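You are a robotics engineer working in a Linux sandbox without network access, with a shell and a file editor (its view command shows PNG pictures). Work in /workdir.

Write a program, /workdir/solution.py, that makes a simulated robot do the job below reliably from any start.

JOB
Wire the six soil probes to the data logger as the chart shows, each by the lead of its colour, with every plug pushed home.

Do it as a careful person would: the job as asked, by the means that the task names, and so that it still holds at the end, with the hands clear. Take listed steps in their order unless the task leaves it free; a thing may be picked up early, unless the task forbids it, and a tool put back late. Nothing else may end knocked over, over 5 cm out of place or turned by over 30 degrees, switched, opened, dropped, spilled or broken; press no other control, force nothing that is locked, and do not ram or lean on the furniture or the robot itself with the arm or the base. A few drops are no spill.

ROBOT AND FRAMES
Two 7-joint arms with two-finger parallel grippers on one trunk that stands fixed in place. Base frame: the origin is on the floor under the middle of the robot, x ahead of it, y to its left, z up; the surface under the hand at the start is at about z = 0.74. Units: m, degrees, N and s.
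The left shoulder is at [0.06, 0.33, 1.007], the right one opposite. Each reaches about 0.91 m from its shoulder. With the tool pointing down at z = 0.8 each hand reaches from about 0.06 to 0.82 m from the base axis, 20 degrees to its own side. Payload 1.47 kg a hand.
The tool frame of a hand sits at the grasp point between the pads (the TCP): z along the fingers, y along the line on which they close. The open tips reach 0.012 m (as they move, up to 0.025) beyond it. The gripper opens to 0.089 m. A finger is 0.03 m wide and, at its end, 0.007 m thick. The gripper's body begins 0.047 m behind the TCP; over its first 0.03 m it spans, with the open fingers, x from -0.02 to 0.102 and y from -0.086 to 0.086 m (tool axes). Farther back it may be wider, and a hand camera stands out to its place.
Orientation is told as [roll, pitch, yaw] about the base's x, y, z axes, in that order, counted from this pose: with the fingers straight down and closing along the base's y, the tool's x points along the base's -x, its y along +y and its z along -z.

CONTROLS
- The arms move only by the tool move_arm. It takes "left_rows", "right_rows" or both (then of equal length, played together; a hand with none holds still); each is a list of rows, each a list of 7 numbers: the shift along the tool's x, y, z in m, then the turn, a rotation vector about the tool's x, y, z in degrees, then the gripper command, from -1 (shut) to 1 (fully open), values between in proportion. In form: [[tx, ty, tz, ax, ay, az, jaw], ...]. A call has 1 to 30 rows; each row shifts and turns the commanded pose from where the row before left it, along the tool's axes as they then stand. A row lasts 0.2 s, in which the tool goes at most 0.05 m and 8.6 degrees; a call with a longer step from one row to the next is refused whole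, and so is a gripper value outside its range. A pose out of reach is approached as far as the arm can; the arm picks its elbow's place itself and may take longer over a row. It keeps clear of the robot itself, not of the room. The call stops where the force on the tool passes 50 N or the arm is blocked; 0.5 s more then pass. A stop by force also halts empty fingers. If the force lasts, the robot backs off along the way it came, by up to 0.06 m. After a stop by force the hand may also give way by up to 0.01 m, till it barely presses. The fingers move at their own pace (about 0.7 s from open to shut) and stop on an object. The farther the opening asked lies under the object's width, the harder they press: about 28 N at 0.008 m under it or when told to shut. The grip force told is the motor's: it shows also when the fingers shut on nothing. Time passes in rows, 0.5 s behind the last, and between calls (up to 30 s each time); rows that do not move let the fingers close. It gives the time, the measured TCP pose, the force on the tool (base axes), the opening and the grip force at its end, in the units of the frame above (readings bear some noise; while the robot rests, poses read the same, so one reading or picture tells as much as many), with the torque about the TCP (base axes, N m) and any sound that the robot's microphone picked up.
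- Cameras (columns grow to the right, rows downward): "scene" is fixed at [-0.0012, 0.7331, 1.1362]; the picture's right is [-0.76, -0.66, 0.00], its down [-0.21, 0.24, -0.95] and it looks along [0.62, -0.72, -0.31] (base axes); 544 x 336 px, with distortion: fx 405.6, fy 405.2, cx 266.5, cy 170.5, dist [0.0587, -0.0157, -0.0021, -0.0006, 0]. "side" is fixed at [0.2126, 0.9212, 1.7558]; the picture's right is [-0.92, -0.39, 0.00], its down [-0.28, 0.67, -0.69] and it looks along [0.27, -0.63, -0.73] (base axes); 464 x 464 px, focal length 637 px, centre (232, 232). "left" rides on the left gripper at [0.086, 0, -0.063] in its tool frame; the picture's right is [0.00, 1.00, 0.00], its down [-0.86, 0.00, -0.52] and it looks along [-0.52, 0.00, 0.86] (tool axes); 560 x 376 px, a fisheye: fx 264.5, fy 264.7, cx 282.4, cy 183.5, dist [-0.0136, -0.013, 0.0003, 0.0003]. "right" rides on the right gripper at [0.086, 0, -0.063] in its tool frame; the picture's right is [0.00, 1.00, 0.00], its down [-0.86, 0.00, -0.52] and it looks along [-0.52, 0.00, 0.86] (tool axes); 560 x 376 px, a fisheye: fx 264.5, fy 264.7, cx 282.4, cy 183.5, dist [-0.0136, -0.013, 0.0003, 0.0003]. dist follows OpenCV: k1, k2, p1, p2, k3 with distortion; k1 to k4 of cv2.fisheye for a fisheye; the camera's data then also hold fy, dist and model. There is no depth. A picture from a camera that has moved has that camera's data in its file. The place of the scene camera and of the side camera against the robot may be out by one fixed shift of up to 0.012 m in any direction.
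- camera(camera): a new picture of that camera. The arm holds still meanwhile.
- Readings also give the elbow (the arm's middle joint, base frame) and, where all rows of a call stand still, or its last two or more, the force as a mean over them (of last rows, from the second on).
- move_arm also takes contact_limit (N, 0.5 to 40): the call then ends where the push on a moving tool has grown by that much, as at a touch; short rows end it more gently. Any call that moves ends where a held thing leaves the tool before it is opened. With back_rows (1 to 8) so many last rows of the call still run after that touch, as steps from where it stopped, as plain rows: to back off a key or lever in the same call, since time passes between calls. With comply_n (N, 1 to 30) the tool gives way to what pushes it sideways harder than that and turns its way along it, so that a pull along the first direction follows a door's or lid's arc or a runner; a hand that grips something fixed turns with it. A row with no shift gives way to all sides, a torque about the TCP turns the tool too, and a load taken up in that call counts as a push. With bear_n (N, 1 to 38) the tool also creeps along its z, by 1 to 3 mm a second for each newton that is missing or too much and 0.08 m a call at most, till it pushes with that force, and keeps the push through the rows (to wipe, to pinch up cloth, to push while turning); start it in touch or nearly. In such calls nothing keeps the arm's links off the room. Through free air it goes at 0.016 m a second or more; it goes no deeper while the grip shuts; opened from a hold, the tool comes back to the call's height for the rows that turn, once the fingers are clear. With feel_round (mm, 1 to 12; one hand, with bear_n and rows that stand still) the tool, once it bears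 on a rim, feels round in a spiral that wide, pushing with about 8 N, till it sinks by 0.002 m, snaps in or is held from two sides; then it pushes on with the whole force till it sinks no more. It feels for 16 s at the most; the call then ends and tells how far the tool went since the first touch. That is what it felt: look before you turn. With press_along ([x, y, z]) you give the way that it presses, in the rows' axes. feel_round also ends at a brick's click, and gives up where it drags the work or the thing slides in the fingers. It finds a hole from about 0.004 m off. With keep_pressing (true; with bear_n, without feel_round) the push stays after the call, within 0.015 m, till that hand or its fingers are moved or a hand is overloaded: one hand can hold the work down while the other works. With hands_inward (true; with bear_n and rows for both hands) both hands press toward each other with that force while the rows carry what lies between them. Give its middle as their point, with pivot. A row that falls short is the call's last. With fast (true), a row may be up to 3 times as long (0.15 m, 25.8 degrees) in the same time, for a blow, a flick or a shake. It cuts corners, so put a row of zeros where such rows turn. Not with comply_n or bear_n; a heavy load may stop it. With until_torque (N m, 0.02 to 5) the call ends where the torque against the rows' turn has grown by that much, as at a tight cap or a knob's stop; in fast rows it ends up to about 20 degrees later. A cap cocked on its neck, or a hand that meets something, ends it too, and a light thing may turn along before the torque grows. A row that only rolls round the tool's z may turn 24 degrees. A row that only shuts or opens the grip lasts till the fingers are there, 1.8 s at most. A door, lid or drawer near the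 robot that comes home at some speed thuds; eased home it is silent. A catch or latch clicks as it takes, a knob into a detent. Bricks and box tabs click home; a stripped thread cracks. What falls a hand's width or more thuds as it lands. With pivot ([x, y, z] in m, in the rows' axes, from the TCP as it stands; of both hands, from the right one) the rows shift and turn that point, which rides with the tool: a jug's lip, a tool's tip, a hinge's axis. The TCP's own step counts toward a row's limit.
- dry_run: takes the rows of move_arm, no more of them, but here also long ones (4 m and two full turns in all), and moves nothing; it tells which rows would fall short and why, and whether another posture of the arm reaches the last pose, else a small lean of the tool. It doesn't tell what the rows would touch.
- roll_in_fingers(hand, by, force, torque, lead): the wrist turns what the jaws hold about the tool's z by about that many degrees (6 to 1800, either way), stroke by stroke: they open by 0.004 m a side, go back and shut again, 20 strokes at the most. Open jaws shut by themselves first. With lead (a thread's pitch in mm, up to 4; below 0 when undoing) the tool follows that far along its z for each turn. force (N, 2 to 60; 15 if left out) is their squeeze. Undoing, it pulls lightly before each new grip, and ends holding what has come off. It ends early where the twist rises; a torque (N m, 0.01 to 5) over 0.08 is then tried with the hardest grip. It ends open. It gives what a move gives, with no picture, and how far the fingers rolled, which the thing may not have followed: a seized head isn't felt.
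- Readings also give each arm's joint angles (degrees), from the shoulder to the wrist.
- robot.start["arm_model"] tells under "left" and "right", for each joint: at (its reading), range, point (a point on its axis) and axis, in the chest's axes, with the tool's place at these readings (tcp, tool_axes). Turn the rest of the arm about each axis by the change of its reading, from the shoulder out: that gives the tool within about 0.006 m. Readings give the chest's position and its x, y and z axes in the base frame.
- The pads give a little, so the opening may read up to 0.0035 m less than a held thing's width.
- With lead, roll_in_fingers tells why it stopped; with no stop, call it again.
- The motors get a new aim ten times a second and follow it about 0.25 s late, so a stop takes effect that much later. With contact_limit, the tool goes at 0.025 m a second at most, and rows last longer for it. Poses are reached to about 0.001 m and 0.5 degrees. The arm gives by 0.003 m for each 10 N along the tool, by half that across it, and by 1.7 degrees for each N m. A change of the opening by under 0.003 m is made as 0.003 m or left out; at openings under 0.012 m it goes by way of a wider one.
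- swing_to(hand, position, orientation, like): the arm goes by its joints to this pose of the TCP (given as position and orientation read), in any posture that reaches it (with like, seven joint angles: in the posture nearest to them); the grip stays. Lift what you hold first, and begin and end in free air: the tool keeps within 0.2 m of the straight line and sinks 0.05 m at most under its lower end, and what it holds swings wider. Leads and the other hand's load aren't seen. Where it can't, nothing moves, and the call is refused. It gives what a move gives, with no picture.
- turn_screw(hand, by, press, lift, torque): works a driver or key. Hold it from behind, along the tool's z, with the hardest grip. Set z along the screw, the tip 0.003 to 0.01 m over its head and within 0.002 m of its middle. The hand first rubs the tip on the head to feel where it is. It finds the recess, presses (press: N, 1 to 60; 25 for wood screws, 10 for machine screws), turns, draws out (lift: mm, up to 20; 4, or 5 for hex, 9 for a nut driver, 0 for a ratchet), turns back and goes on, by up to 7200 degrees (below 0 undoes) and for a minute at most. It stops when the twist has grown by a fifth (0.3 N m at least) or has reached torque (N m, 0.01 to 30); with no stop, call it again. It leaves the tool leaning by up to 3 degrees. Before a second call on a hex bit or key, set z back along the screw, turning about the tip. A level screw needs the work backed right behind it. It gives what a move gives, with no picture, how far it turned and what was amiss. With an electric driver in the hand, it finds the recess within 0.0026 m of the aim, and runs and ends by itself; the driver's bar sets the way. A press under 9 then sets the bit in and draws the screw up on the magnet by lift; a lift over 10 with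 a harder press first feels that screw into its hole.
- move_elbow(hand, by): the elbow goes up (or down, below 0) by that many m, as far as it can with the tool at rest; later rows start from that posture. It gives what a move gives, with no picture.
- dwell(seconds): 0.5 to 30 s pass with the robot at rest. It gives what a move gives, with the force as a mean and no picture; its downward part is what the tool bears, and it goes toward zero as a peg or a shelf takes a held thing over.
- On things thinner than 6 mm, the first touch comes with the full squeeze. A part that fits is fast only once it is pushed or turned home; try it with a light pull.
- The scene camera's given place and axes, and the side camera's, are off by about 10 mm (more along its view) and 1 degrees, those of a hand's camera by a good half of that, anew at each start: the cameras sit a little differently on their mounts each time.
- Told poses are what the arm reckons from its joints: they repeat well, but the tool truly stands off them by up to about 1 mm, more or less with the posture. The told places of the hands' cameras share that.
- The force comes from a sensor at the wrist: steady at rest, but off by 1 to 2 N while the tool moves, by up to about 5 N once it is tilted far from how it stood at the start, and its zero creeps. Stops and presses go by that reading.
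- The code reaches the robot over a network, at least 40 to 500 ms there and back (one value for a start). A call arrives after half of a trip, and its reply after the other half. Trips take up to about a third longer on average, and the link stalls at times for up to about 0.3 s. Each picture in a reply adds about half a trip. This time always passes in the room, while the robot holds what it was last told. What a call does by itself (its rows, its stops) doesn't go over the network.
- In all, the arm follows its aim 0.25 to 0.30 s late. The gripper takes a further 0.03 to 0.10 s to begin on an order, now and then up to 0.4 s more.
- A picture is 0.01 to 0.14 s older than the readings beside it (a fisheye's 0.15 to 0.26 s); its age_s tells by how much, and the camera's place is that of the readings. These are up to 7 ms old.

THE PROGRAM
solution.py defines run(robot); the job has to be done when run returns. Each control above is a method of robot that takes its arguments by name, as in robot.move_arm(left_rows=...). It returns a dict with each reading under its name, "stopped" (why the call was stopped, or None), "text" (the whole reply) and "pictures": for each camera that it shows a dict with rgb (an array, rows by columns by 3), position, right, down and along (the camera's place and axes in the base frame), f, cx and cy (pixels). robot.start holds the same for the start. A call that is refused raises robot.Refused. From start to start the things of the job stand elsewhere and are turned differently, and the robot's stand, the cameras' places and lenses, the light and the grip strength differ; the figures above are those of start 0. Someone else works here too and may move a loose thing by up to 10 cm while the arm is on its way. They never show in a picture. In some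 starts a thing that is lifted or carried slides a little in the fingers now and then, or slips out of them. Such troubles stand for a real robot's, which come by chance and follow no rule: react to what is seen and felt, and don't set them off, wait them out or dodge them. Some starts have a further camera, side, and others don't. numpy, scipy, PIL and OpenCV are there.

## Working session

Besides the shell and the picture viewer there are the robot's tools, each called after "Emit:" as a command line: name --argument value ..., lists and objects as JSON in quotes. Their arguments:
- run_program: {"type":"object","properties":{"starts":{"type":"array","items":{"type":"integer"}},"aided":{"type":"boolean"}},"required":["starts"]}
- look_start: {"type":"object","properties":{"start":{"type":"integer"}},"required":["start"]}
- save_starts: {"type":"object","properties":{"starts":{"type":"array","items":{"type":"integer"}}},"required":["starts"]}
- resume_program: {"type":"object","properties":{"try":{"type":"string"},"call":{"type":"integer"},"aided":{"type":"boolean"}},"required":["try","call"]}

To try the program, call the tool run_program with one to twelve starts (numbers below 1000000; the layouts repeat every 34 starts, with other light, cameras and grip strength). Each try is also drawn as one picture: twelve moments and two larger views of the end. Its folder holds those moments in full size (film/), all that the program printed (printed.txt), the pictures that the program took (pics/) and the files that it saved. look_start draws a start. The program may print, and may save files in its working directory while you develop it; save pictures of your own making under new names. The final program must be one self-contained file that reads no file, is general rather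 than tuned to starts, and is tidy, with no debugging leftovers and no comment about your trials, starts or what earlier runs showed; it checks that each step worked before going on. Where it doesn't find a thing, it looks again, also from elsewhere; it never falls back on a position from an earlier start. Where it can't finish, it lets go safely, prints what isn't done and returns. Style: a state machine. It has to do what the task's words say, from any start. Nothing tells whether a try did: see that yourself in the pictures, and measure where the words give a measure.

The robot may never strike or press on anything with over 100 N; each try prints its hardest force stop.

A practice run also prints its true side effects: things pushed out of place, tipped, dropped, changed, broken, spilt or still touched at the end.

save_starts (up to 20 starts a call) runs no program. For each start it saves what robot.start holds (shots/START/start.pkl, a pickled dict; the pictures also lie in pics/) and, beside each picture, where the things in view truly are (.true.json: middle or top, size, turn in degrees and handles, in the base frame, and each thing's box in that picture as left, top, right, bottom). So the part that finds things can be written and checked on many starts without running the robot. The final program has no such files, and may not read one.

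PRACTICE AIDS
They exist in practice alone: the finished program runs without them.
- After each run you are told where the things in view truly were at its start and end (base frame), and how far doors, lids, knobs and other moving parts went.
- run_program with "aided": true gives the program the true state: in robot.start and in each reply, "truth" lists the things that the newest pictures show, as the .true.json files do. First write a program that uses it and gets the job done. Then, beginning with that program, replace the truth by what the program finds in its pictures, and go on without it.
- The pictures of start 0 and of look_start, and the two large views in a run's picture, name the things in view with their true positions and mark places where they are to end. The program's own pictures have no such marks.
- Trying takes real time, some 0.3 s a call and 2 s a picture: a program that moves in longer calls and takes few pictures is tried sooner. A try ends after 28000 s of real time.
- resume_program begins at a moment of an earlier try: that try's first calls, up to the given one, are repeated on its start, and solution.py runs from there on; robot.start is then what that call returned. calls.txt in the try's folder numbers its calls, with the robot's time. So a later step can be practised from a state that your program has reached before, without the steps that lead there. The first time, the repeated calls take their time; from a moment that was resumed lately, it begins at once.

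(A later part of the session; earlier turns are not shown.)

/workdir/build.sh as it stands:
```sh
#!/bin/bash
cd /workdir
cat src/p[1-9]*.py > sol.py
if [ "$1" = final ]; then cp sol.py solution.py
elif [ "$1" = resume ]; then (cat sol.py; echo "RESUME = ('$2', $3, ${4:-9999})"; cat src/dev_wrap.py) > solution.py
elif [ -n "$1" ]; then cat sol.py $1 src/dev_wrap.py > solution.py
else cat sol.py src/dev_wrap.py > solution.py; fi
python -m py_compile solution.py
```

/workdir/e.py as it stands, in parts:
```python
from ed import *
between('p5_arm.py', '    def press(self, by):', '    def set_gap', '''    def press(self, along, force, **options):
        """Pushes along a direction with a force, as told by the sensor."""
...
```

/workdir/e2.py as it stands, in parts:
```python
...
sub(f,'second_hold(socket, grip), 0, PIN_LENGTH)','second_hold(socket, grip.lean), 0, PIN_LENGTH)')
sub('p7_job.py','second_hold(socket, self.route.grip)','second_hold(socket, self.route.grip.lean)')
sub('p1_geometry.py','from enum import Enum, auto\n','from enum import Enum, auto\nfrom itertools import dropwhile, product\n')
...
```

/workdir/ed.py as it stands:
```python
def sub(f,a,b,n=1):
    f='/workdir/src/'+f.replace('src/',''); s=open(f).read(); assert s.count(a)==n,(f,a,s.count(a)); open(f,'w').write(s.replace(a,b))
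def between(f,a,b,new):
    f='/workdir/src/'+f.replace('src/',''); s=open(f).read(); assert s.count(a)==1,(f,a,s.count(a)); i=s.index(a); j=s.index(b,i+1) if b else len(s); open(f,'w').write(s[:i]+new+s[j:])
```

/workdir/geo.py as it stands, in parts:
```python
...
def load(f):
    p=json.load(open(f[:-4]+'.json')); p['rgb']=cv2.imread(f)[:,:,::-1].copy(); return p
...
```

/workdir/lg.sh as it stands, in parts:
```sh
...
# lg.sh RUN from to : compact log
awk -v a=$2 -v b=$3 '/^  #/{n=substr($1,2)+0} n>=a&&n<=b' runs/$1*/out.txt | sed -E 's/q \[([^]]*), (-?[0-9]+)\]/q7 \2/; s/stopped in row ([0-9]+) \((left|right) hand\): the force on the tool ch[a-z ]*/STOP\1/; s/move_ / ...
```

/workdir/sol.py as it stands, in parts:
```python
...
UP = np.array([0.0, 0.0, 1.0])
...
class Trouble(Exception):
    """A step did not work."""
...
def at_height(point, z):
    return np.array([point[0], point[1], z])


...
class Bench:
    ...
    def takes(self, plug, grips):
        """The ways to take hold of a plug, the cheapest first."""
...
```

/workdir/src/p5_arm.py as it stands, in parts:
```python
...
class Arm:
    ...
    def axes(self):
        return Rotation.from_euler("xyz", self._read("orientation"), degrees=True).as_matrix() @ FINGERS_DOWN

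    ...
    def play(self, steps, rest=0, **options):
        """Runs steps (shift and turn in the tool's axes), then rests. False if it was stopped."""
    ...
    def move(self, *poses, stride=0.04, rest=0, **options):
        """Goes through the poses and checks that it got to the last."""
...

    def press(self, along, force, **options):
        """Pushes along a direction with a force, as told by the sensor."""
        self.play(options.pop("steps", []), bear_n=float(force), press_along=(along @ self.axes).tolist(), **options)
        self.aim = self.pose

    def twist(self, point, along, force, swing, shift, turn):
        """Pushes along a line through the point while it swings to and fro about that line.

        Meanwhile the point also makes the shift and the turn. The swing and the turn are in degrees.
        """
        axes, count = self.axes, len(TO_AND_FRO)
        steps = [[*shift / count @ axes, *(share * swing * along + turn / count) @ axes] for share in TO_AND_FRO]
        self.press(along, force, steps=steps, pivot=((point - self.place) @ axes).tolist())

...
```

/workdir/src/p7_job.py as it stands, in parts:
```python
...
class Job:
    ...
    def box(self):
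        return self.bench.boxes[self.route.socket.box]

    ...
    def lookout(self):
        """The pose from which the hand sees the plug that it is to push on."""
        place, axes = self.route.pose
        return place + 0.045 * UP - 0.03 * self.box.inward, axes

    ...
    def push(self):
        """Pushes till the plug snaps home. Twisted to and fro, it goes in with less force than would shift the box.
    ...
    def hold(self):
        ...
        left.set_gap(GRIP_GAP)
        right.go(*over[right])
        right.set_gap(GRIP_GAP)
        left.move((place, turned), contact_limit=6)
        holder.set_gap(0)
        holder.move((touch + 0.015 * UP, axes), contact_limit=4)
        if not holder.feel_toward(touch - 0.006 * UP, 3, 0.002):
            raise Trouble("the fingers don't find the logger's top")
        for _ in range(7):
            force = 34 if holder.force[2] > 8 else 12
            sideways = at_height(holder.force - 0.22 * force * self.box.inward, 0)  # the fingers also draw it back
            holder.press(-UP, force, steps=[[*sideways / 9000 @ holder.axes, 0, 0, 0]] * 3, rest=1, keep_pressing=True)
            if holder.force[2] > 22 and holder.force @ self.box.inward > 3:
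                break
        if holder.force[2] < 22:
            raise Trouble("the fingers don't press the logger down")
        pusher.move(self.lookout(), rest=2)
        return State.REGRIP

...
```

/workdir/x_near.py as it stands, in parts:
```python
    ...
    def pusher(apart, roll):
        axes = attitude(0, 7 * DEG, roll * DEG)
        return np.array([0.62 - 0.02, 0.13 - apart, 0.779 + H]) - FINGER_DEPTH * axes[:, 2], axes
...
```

Emit:
run_program --starts '[0,8,14,108,107,33,25,13]'

```text
start 0: the program ran to its end; ended at 1564 s after 599 calls; force stops 0; side effects: none; picture: runs/086_start0/film.png
truly, at the start (base frame, m): probe lead middle [0.404, 0.375, 0.74]; probe plug middle [0.433, 0.2, 0.746], turned -166.0 degrees; probe plug middle [0.465, 0.25, 0.747], turned -176.0 degrees; probe lead middle [0.588, 0.433, 0.742]; probe plug middle [0.529, 0.284, 0.746], turned 105.0 degrees; probe plug middle [0.566, 0.274, 0.746], turned 48.0 degrees; probe lead middle [0.492, 0.281, 0.744]; probe plug middle [0.523, 0.131, 0.746], turned 22.0 degrees; probe plug middle [0.563, 0.129, 0.746], turned 23.0 degrees; probe lead middle [0.423, -0.098, 0.742]; probe plug middle [0.425, 0.063, 0.746], turned 0.0 degrees; probe plug middle [0.463, 0.058, 0.746], turned 165.0 degrees; probe lead middle [0.551, -0.173, 0.743]; probe plug middle [0.515, -0.012, 0.746], turned 10.0 degrees; probe plug middle [0.538, -0.018, 0.746], turned 9.0 degrees; probe lead middle [0.58, -0.108, 0.746]
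truly, at the end (base frame, m): probe lead middle [0.5, 0.107, 0.751]; probe plug middle [0.696, 0.164, 0.785], turned -87.0 degrees; probe plug middle [0.501, 0.237, 0.746], turned 116.0 degrees; probe lead middle [0.586, 0.343, 0.749]; probe plug middle [0.522, 0.262, 0.746], turned 21.0 degrees; probe plug middle [0.687, 0.209, 0.785], turned 99.0 degrees; probe lead middle [0.525, 0.158, 0.751]; probe plug middle [0.702, 0.075, 0.785], turned 95.0 degrees; probe plug middle [0.572, 0.12, 0.747], turned 6.0 degrees; probe lead middle [0.541, -0.011, 0.75]; probe plug middle [0.411, 0.086, 0.747], turned 2.0 degrees; probe plug middle [0.699, 0.119, 0.785], turned 63.0 degrees; probe lead middle [0.546, -0.114, 0.75]; probe plug middle [0.506, 0.019, 0.747], turned -29.0 degrees; probe plug middle [0.708, -0.015, 0.785], turned -82.0 degrees; probe lead middle [0.605, -0.083, 0.752]
HOLD: the fingers don't press the logger down
HOLD: the fingers don't press the logger down
HOLD: the fingers don't press the logger down
HOLD: the fingers don't press the logger down
 1 not done 600 calls 1047 s

start 8: the program ran to its end; ended at 3271 s after 1264 calls; force stops 0; side effects: none; picture: runs/086_start8/film.png
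truly, at the start (base frame, m): probe lead middle [0.451, 0.234, 0.743]; probe plug middle [0.444, 0.075, 0.746], turned 3.0 degrees; probe plug middle [0.48, 0.074, 0.746], turned 2.0 degrees; probe lead middle [0.478, 0.265, 0.743]; probe plug middle [0.52, 0.113, 0.747], turned -130.0 degrees; probe plug middle [0.559, 0.123, 0.746], turned 24.0 degrees; probe lead middle [0.613, 0.167, 0.742]; probe plug middle [0.586, 0.011, 0.746], turned 157.0 degrees; probe plug middle [0.624, 0.005, 0.746], turned 1.0 degrees; probe lead middle [0.492, -0.161, 0.742]; probe plug middle [0.506, -0.036, 0.746], turned 61.0 degrees; probe plug middle [0.538, -0.015, 0.746], turned -165.0 degrees; probe lead middle [0.541, -0.318, 0.742]; probe plug middle [0.505, -0.161, 0.746], turned -180.0 degrees; probe plug middle [0.543, -0.157, 0.746], turned 169.0 degrees; probe lead middle [0.638, -0.297, 0.742]
truly, at the end (base frame, m): probe lead middle [0.519, 0.073, 0.751]; probe plug middle [0.403, -0.084, 0.747], turned -31.0 degrees; probe plug middle [0.702, 0.015, 0.785], turned -99.0 degrees; probe lead middle [0.55, 0.078, 0.757]; probe plug middle [0.545, 0.077, 0.747], turned -177.0 degrees; probe plug middle [0.7, 0.059, 0.785], turned -90.0 degrees; probe lead middle [0.619, 0.064, 0.751]; probe plug middle [0.57, -0.029, 0.747], turned -170.0 degrees; probe plug middle [0.706, -0.075, 0.785], turned 93.0 degrees; probe lead middle [0.561, -0.098, 0.748]; probe plug middle [0.505, 0.029, 0.747], turned -135.0 degrees; probe plug middle [0.704, -0.031, 0.785], turned -85.0 degrees; probe lead middle [0.547, -0.223, 0.751]; probe plug middle [0.71, -0.165, 0.785], turned 77.0 degrees; probe plug middle [0.609, -0.133, 0.747], turned -8.0 degrees; probe lead middle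 [0.612, -0.228, 0.749]

HOLD: the fingers don't press the logger down
GRIP: the fingers don't get the yellow plug alone
GRIP: the fingers don't get the yellow plug alone
GRIP: the fingers don't get the yellow plug alone
GRIP: the fingers don't get the yellow plug alone
PUT_DOWN: the yellow plug has slipped in the fingers
CARRY: the hand with the yellow plug is held back
REGRIP: the yellow plug has fallen off its socket
 0 not done 1265 calls 2424 s

start 14: the program ran to its end; ended at 1232 s after 554 calls; force stops 0; side effects: none; picture: runs/086_start14/film.png
truly, at the start (base frame, m): probe lead middle [0.303, 0.159, 0.668]; probe plug middle [0.358, 0.046, 0.748], turned -121.0 degrees; probe plug middle [0.385, 0.08, 0.747], turned -132.0 degrees; probe lead middle [0.531, 0.231, 0.743]; probe plug middle [0.471, 0.083, 0.746], turned 170.0 degrees; probe plug middle [0.503, 0.072, 0.746], turned 149.0 degrees; probe lead middle [0.576, 0.255, 0.743]; probe plug middle [0.548, 0.092, 0.746], turned 1.0 degrees; probe plug middle [0.585, 0.1, 0.746], turned -14.0 degrees; probe lead middle [0.303, -0.201, 0.667]; probe plug middle [0.357, -0.087, 0.748], turned -52.0 degrees; probe plug middle [0.384, -0.121, 0.747], turned -47.0 degrees; probe lead middle [0.496, -0.186, 0.742]; probe plug middle [0.461, -0.029, 0.746], turned 13.0 degrees; probe plug middle [0.499, -0.025, 0.746], turned 178.0 degrees; probe lead middle [0.582, -0.281, 0.742]
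truly, at the end (base frame, m): probe lead middle [0.429, 0.108, 0.757]; probe plug middle [0.624, 0.074, 0.785], turned -89.0 degrees; probe plug middle [0.463, 0.104, 0.747], turned 52.0 degrees; probe lead middle [0.467, 0.19, 0.751]; probe plug middle [0.464, 0.044, 0.747], turned 12.0 degrees; probe plug middle [0.624, 0.118, 0.785], turned 90.0 degrees; probe lead middle [0.496, 0.094, 0.753]; probe plug middle [0.623, -0.016, 0.785], turned 90.0 degrees; probe plug middle [0.621, 0.045, 0.746], turned 26.0 degrees; probe lead middle [0.433, 0.028, 0.753]; probe plug middle [0.411, -0.151, 0.747], turned -162.0 degrees; probe plug middle [0.623, 0.028, 0.785], turned -92.0 degrees; probe lead middle [0.483, -0.169, 0.749]; probe plug middle [0.622, -0.107, 0.785], turned -86.0 degrees; probe plug middle [0.499, -0.024, 0.747], turned -174.0 degrees; probe lead middle [0.491, -0.151, 0.753]
 0 not done 555 calls 1066 s

start 108: the program ran to its end; ended at 1473 s after 680 calls; force stops 0; side effects: none; picture: runs/086_start108/film.png
truly, at the start (base frame, m): probe lead middle [0.486, 0.312, 0.742]; probe plug middle [0.39, 0.183, 0.746], turned 140.0 degrees; probe plug middle [0.423, 0.164, 0.746], turned -20.0 degrees; probe lead middle [0.501, 0.185, 0.742]; probe plug middle [0.438, 0.037, 0.746], turned 154.0 degrees; probe plug middle [0.474, 0.026, 0.746], turned -6.0 degrees; probe lead middle [0.573, 0.173, 0.742]; probe plug middle [0.547, 0.015, 0.746], turned 167.0 degrees; probe plug middle [0.585, 0.013, 0.746], turned 8.0 degrees; probe lead middle [0.351, -0.297, 0.738]; probe plug middle [0.373, -0.136, 0.75], turned -18.0 degrees; probe plug middle [0.428, -0.156, 0.746], turned -20.0 degrees; probe lead middle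 [0.358, -0.19, 0.74]; probe plug middle [0.433, -0.047, 0.746], turned -32.0 degrees; probe plug middle [0.464, -0.07, 0.746], turned -27.0 degrees; probe lead middle [0.601, -0.231, 0.742]
truly, at the end (base frame, m): probe lead middle [0.525, 0.224, 0.749]; probe plug middle [0.382, 0.175, 0.747], turned 162.0 degrees; probe plug middle [0.626, 0.062, 0.785], turned 93.0 degrees; probe lead middle [0.507, 0.189, 0.749]; probe plug middle [0.438, 0.037, 0.747], turned 157.0 degrees; probe plug middle [0.626, 0.107, 0.785], turned 92.0 degrees; probe lead middle [0.518, 0.088, 0.749]; probe plug middle [0.552, -0.023, 0.747], turned -128.0 degrees; probe plug middle [0.627, -0.028, 0.785], turned 93.0 degrees; probe lead middle [0.548, -0.144, 0.756]; probe plug middle [0.366, -0.167, 0.747], turned 57.0 degrees; probe plug middle [0.626, 0.017, 0.785], turned -85.0 degrees; probe lead middle [0.434, -0.128, 0.749]; probe plug middle [0.627, -0.118, 0.785], turned -88.0 degrees; probe plug middle [0.476, -0.073, 0.747], turned 172.0 degrees; probe lead middle [0.556, -0.195, 0.755]
GRIP: the fingers don't get the purple plug alone
GRIP: the fingers don't get the purple plug alone
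PUT_DOWN: the hand with the purple plug is held back
GRIP: the fingers don't get the purple plug alone
 0 not done 681 calls 1165 s

start 107: the program ran to its end; ended at 1833 s after 834 calls; force stops 0; side effects: none; picture: runs/086_start107/film.png
truly, at the start (base frame, m): probe lead middle [0.408, 0.244, 0.743]; probe plug middle [0.39, 0.079, 0.747], turned 78.0 degrees; probe plug middle [0.427, 0.09, 0.747], turned 179.0 degrees; probe lead middle [0.452, 0.241, 0.743]; probe plug middle [0.467, 0.082, 0.747], turned 9.0 degrees; probe plug middle [0.501, 0.087, 0.747], turned 16.0 degrees; probe lead middle [0.588, 0.165, 0.742]; probe plug middle [0.567, 0.011, 0.746], turned 139.0 degrees; probe plug middle [0.604, 0.002, 0.746], turned 3.0 degrees; probe lead middle [0.381, -0.188, 0.742]; probe plug middle [0.365, -0.028, 0.746], turned 6.0 degrees; probe plug middle [0.403, -0.029, 0.746], turned 171.0 degrees; probe lead middle [0.522, -0.309, 0.742]; probe plug middle [0.471, -0.168, 0.746], turned 57.0 degrees; probe plug middle [0.503, -0.147, 0.746], turned 177.0 degrees; probe lead middle [0.541, -0.202, 0.742]
truly, at the end (base frame, m): probe lead middle [0.478, 0.069, 0.755]; probe plug middle [0.643, 0.061, 0.785], turned -122.0 degrees; probe plug middle [0.5, -0.104, 0.747], turned 3.0 degrees; probe lead middle [0.455, 0.144, 0.75]; probe plug middle [0.487, 0.021, 0.747], turned 53.0 degrees; probe plug middle [0.64, 0.106, 0.785], turned -86.0 degrees; probe lead middle [0.551, 0.091, 0.748]; probe plug middle [0.571, -0.025, 0.747], turned -154.0 degrees; probe plug middle [0.651, -0.028, 0.785], turned 95.0 degrees; probe lead middle [0.487, -0.044, 0.75]; probe plug middle [0.647, 0.016, 0.785], turned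 -79.0 degrees; probe plug middle [0.405, 0.054, 0.747], turned -112.0 degrees; probe lead middle [0.508, -0.194, 0.75]; probe plug middle [0.658, -0.118, 0.785], turned -79.0 degrees; probe plug middle [0.471, -0.125, 0.747], turned 79.0 degrees; probe lead middle [0.558, -0.181, 0.748]
he fingers don't get the yellow plug alone
GRIP: the fingers don't get the yellow plug alone
GRIP: the fingers don't get the yellow plug alone
GRIP: the fingers don't get the yellow plug alone
GRIP: the fingers don't get the yellow plug alone
GRIP: the yellow plug has slipped in the fingers
GRIP: the hand with the yellow plug is held back
GRIP: the yellow plug is not held well enough to be pushed
 0 not done 835 calls 1489 s

start 33: the program ran to its end; ended at 1338 s after 645 calls; force stops 0; side effects: none; picture: runs/086_start33/film.png
truly, at the start (base frame, m): probe lead middle [0.463, 0.443, 0.744]; probe plug middle [0.388, 0.304, 0.746], turned 169.0 degrees; probe plug middle [0.431, 0.282, 0.746], turned 152.0 degrees; probe lead middle [0.483, 0.463, 0.744]; probe plug middle [0.463, 0.283, 0.747], turned -172.0 degrees; probe plug middle [0.508, 0.336, 0.746], turned 158.0 degrees; probe lead middle [0.557, 0.449, 0.742]; probe plug middle [0.54, 0.29, 0.746], turned 4.0 degrees; probe plug middle [0.577, 0.29, 0.746], turned 179.0 degrees; probe lead middle [0.373, 0.023, 0.742]; probe plug middle [0.413, 0.179, 0.746], turned -21.0 degrees; probe plug middle [0.449, 0.165, 0.746], turned -21.0 degrees; probe lead middle [0.448, -0.098, 0.742]; probe plug middle [0.455, 0.062, 0.746], turned -2.0 degrees; probe plug middle [0.493, 0.056, 0.746], turned 163.0 degrees; probe lead middle [0.566, -0.148, 0.742]
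truly, at the end (base frame, m): probe lead middle [0.479, 0.303, 0.76]; probe plug middle [0.302, 0.291, 0.678], turned -149.0 degrees; probe plug middle [0.611, 0.217, 0.785], turned -95.0 degrees; probe lead middle [0.531, 0.385, 0.749]; probe plug middle [0.612, 0.263, 0.785], turned -142.0 degrees; probe plug middle [0.481, 0.264, 0.747], turned 162.0 degrees; probe lead middle [0.55, 0.279, 0.75]; probe plug middle [0.523, 0.238, 0.747], turned -151.0 degrees; probe plug middle [0.608, 0.128, 0.785], turned 91.0 degrees; probe lead middle [0.432, 0.127, 0.748]; probe plug middle [0.61, 0.173, 0.785], turned -70.0 degrees; probe plug middle [0.48, 0.186, 0.747], turned 179.0 degrees; probe lead middle [0.487, -0.075, 0.751]; probe plug middle [0.456, 0.064, 0.747], turned -12.0 degrees; probe plug middle [0.606, 0.038, 0.785], turned -89.0 degrees; probe lead middle [0.522, -0.053, 0.749]
GRIP: the fingers don't get the white plug alone
GRIP: the fingers don't get the white plug alone
GRIP: the fingers don't get the yellow plug alone
GRIP: the yellow plug is not held well enough to be pushed
 0 not done 646 calls 1064 s

start 25: the program ran to its end; ended at 1635 s after 695 calls; force stops 0; side effects: none; picture: runs/086_start25/film.png
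truly, at the start (base frame, m): probe lead middle [0.442, 0.325, 0.743]; probe plug middle [0.404, 0.168, 0.746], turned 170.0 degrees; probe plug middle [0.441, 0.166, 0.746], turned -179.0 degrees; probe lead middle [0.45, 0.186, 0.742]; probe plug middle [0.441, 0.026, 0.746], turned 106.0 degrees; probe plug middle [0.479, 0.028, 0.746], turned 39.0 degrees; probe lead middle [0.565, 0.286, 0.742]; probe plug middle [0.56, 0.127, 0.746], turned 170.0 degrees; probe plug middle [0.598, 0.127, 0.746], turned 10.0 degrees; probe lead middle [0.435, -0.29, 0.743]; probe plug middle [0.389, -0.132, 0.746], turned -171.0 degrees; probe plug middle [0.431, -0.133, 0.746], turned 7.0 degrees; probe lead middle [0.585, -0.154, 0.744]; probe plug middle [0.565, 0.003, 0.746], turned 4.0 degrees; probe plug middle [0.603, 0.004, 0.746], turned 178.0 degrees; probe lead middle [0.543, -0.245, 0.742]
truly, at the end (base frame, m): probe lead middle [0.524, 0.176, 0.75]; probe plug middle [0.65, 0.076, 0.785], turned 92.0 degrees; probe plug middle [0.614, 0.086, 0.747], turned 9.0 degrees; probe lead middle [0.568, 0.075, 0.759]; probe plug middle [0.652, 0.121, 0.785], turned -93.0 degrees; probe plug middle [0.46, -0.015, 0.747], turned -6.0 degrees; probe lead middle [0.574, 0.103, 0.748]; probe plug middle [0.593, -0.033, 0.747], turned -158.0 degrees; probe plug middle [0.648, -0.014, 0.785], turned 89.0 degrees; probe lead middle [0.523, -0.071, 0.748]; probe plug middle [0.649, 0.031, 0.785], turned 71.0 degrees; probe plug middle [0.404, -0.031, 0.747], turned -89.0 degrees; probe lead middle [0.518, -0.174, 0.751]; probe plug middle [0.568, -0.029, 0.747], turned 5.0 degrees; probe plug middle [0.646, -0.104, 0.785], turned -84.0 degrees; probe lead middle [0.533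, -0.174, 0.751]
GRIP: the fingers don't get the yellow plug alone
 0 not done 696 calls 1278 s

start 13: the program ran to its end; ended at 1459 s after 615 calls; force stops 0; side effects: none; picture: runs/086_start13/film.png
truly, at the start (base frame, m): probe lead middle [0.405, 0.369, 0.74]; probe plug middle [0.439, 0.211, 0.746], turned -160.0 degrees; probe plug middle [0.475, 0.224, 0.746], turned -160.0 degrees; probe lead middle [0.565, 0.409, 0.742]; probe plug middle [0.53, 0.259, 0.746], turned 128.0 degrees; probe plug middle [0.566, 0.246, 0.746], turned -2.0 degrees; probe lead middle [0.608, 0.258, 0.742]; probe plug middle [0.55, 0.111, 0.746], turned 145.0 degrees; probe plug middle [0.585, 0.097, 0.746], turned -11.0 degrees; probe lead middle [0.478, -0.085, 0.742]; probe plug middle [0.434, 0.063, 0.746], turned 39.0 degrees; probe plug middle [0.469, 0.078, 0.746], turned -174.0 degrees; probe lead middle [0.561, -0.205, 0.744]; probe plug middle [0.518, -0.05, 0.747], turned 10.0 degrees; probe plug middle [0.554, -0.045, 0.747], turned 4.0 degrees; probe lead middle [0.582, -0.173, 0.744]
truly, at the end (base frame, m): probe lead middle [0.494, 0.265, 0.752]; probe plug middle [0.426, 0.124, 0.747], turned -157.0 degrees; probe plug middle [0.668, 0.167, 0.785], turned -94.0 degrees; probe lead middle [0.517, 0.302, 0.748]; probe plug middle [0.556, 0.183, 0.747], turned 46.0 degrees; probe plug middle [0.67, 0.212, 0.785], turned 96.0 degrees; probe lead middle [0.573, 0.183, 0.751]; probe plug middle [0.663, 0.078, 0.785], turned 89.0 degrees; probe plug middle [0.628, 0.046, 0.747], turned 0.0 degrees; probe lead middle [0.52, 0.018, 0.754]; probe plug middle [0.4, 0.142, 0.746], turned 35.0 degrees; probe plug middle [0.665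, 0.122, 0.785], turned -89.0 degrees; probe lead middle [0.532, -0.107, 0.75]; probe plug middle [0.658, -0.013, 0.785], turned -89.0 degrees; probe plug middle [0.557, 0.01, 0.747], turned -165.0 degrees; probe lead middle [0.557, -0.084, 0.749]
REGRIP: the yellow plug has fallen off its socket
 0 not done 616 calls 1156 s
```

```bash
cd /workdir; for s in 0 8; do grep -B10 -m1 "don't press" runs/086_start$s/out.txt | sed -E 's/move_ //; s/, / /g; s/ t [0-9.]+//; s/stops so far: [0-9]+ \| //' | cut -c1-175; done; python - <<'EOF'
import pickle
L=pickle.load(open('/workdir/runs/086_start0/log.pkl','rb'))
print([r['stopped'] for n,k,r in L if isinstance(r,dict) and r.get('stopped') and 'blocked' in r['stopped']][0])
EOF
```

```text
  #384 r 1 [0.7201 0.0601 0.9547] [-27.7 30.8 -162.8] q [53 49 -45 71 75 54 -36] F [0.0 0.1 -0.4] gap 0.0 >> stops so far: 2
  #385 r 3 [0.7361 0.0895 0.8609] [-27.7 30.8 -162.8] q [48 61 -38 63 79 48 -38] F [0.0 -0.2 -0.2] gap 0.0 >> stops so far: 2
  #386 r 11 [0.7354 0.0899 0.8587] [-27.8 30.8 -162.8] q [48 61 -38 63 79 48 -38] F [0.0 0.0 0.5] gap 0.0 >> stopped in row 5 (right hand): the force on the tool changed
  #387 r 4 [0.7357 0.09 0.8584] [-28.1 31.3 -162.9] q [48 61 -37 64 80 47 -39] F [-3.6 -1.6 10.9] gap 0.0 >> stops so far: 2
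  #388 r 4 [0.7351 0.0893 0.8581] [-28.6 32.5 -163.1] q [48 60 -36 65 81 46 -41] F [-5.4 -4.2 29.7] gap 0.0 >> stops so far: 2
  #389 r 4 [0.7346 0.089 0.8585] [-29.0 33.6 -163.5] q [48 59 -35 67 82 44 -43] F [-1.4 -0.6 2.4] gap 0.0 >> stopped in row 4 (right hand): the arm was blocked (hand on 
  #390 r 4 [0.735 0.0893 0.8583] [-29.0 34.0 -163.4] q [48 59 -34 67 82 43 -44] F [-2.3 -1.7 10.3] gap 0.0 >> stops so far: 3
  #391 r 4 [0.7346 0.0888 0.858] [-29.7 35.2 -163.8] q [48 58 -33 68 83 42 -46] F [-5.6 -3.7 30.3] gap 0.0 >> stops so far: 3
  #392 r 4 [0.7343 0.0886 0.8583] [-30.0 36.3 -164.0] q [48 57 -32 69 84 40 -48] F [-1.4 -0.5 2.4] gap 0.0 >> stopped in row 4 (right hand): the arm was blocked (hand on 
  #393 r 4 [0.7346 0.0888 0.8581] [-30.0 36.8 -164.0] q [48 57 -32 69 85 40 -49] F [-2.0 -1.1 11.0] gap 0.0 >> stops so far: 4
HOLD: the fingers don't press the logger down
  #180 l 1 [0.7241 -0.012 0.9596] [25.8 22.8 161.7] q [21 42 0 69 32 51 -19] F [-0.6 -0.7 0.2] gap 0.0 
  #181 l 3 [0.733 -0.0381 0.8629] [25.8 22.8 161.1] q [22 52 3 66 34 42 -22] F [-0.2 -0.8 0.1] gap 0.0 
  #182 l 11 [0.733 -0.038 0.8577] [25.8 22.8 161.1] q [22 53 3 66 34 42 -22] F [-0.6 -0.7 0.9] gap 0.0 >> stopped in row 5 (left hand): the force on the tool changed 
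  #183 l 4 [0.7335 -0.0381 0.8575] [26.0 23.3 161.2] q [22 52 3 66 34 41 -23] F [-3.7 1.0 11.4] gap 0.0 
  #184 l 4 [0.7331 -0.0378 0.8573] [26.3 24.3 161.3] q [21 52 4 68 35 40 -24] F [-9.9 5.0 30.9] gap 0.0 
  #185 l 4 [0.7331 -0.0374 0.8579] [26.6 25.5 161.6] q [21 51 5 70 35 38 -26] F [0.3 -1.0 0.5] gap 0.0 >> stopped in row 4 (left hand): the arm was blocked (hand on s
  #186 l 4 [0.7336 -0.0373 0.8576] [26.6 25.8 161.6] q [21 51 5 70 36 37 -26] F [-3.8 1.3 11.5] gap 0.0 >> stops so far: 1
  #187 l 4 [0.7332 -0.0371 0.8574] [26.8 26.7 161.7] q [20 51 6 71 36 36 -28] F [-9.2 5.3 30.5] gap 0.0 >> stops so far: 1
  #188 l 4 [0.7327 -0.0369 0.8574] [27.0 27.9 161.9] q [20 50 7 73 37 33 -29] F [1.6 0.9 31.3] gap 0.0 >> stops so far: 1
  #189 l 4 [0.7324 -0.0365 0.8581] [27.2 28.5 162.2] q [19 50 8 74 37 32 -30] F [-1.0 -1.4 2.6] gap 0.0 >> stopped in row 4 (left hand): the arm was blocked (hand on s
HOLD: the fingers don't press the logger down
stopped in row 4 (right hand): the arm was blocked (hand on something outside); the commanded pose is now the measured one
```

```bash
cd /workdir && cat > e1.py <<'EOF'
from ed import *
f='p7_job.py'
between(f,'''        for _ in range(7):
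''','''        pusher.move(self.lookout(), rest=2)''','''        if not holder.bear_down(self.box.inward):
            raise Trouble("the fingers don't press the logger down")
''')
f='p5_arm.py'
between(f,'''    def press(self, along, force, **options):''','''    def twist(self''','''    def press(self, along, force, steps, **options):
        """Runs steps while it pushes along a direction with a force, as told by the sensor. False if it was stopped."""
        ended = self.play(steps, bear_n=float(force), press_along=(along @ self.axes).tolist(), **options)
        self.aim = self.pose
        return ended

    def bear_down(self, against):
        """Presses on what the fingertips touch, and braces it against a push. Returns whether the pressure stays.

        The more the hand is tilted, the less force its wrist takes.
        """
        most = 35 * self.axes[2, 2] ** 2
        for _ in range(9):
            force = most if self.force[2] > 8 else 12
            sideways = at_height(self.force - 0.24 * force * against, 0)
            if not self.press(-UP, force, [[*sideways / 9000 @ self.axes, 0, 0, 0]] * 3, rest=1, keep_pressing=True):
                most = max(most - 5, 16)
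            elif self.force[2] > 0.8 * most and self.force @ against > 0.1 * most:
                break
        return self.force[2] > 13

''')
sub(f,'force, steps=steps, pivot','force, steps, pivot')
EOF
python e1.py; ./build.sh; python t_names.py; mkdir -p bak/c12c; cp src/* bak/c12c/; python - <<'EOF'
import re,glob,collections,numpy as np
D=collections.defaultdict(list)
for r in glob.glob('/workdir/runs/086_start*'):
    t=open(r+'/out.txt').read()
    for seg in t.split(' == HOLD')[1:]:
        seg=re.split(' == PLAN',seg)[0]
        D['pushes'].append(seg.count('  push ')); D['snap'].append('snap' in seg)
        m=re.findall(r'moved (\S+)',seg); D['moved'].append(round(1000*sum(map(float,m)),1))
print(collections.Counter(D['pushes']),np.mean(D['snap']),np.percentile(D['moved'],[50,90,100]))
EOF
```

```text
undefined set()
unknown attrs {'swing_to', 'move_arm', 'camera', 'Refused'}
unused set()
long []
Counter({1: 14, 2: 12, 3: 8, 4: 6, 0: 5, 5: 4, 8: 2, 6: 1}) 0.9038461538461539 [ 1.5   7.04 12.  ]
```

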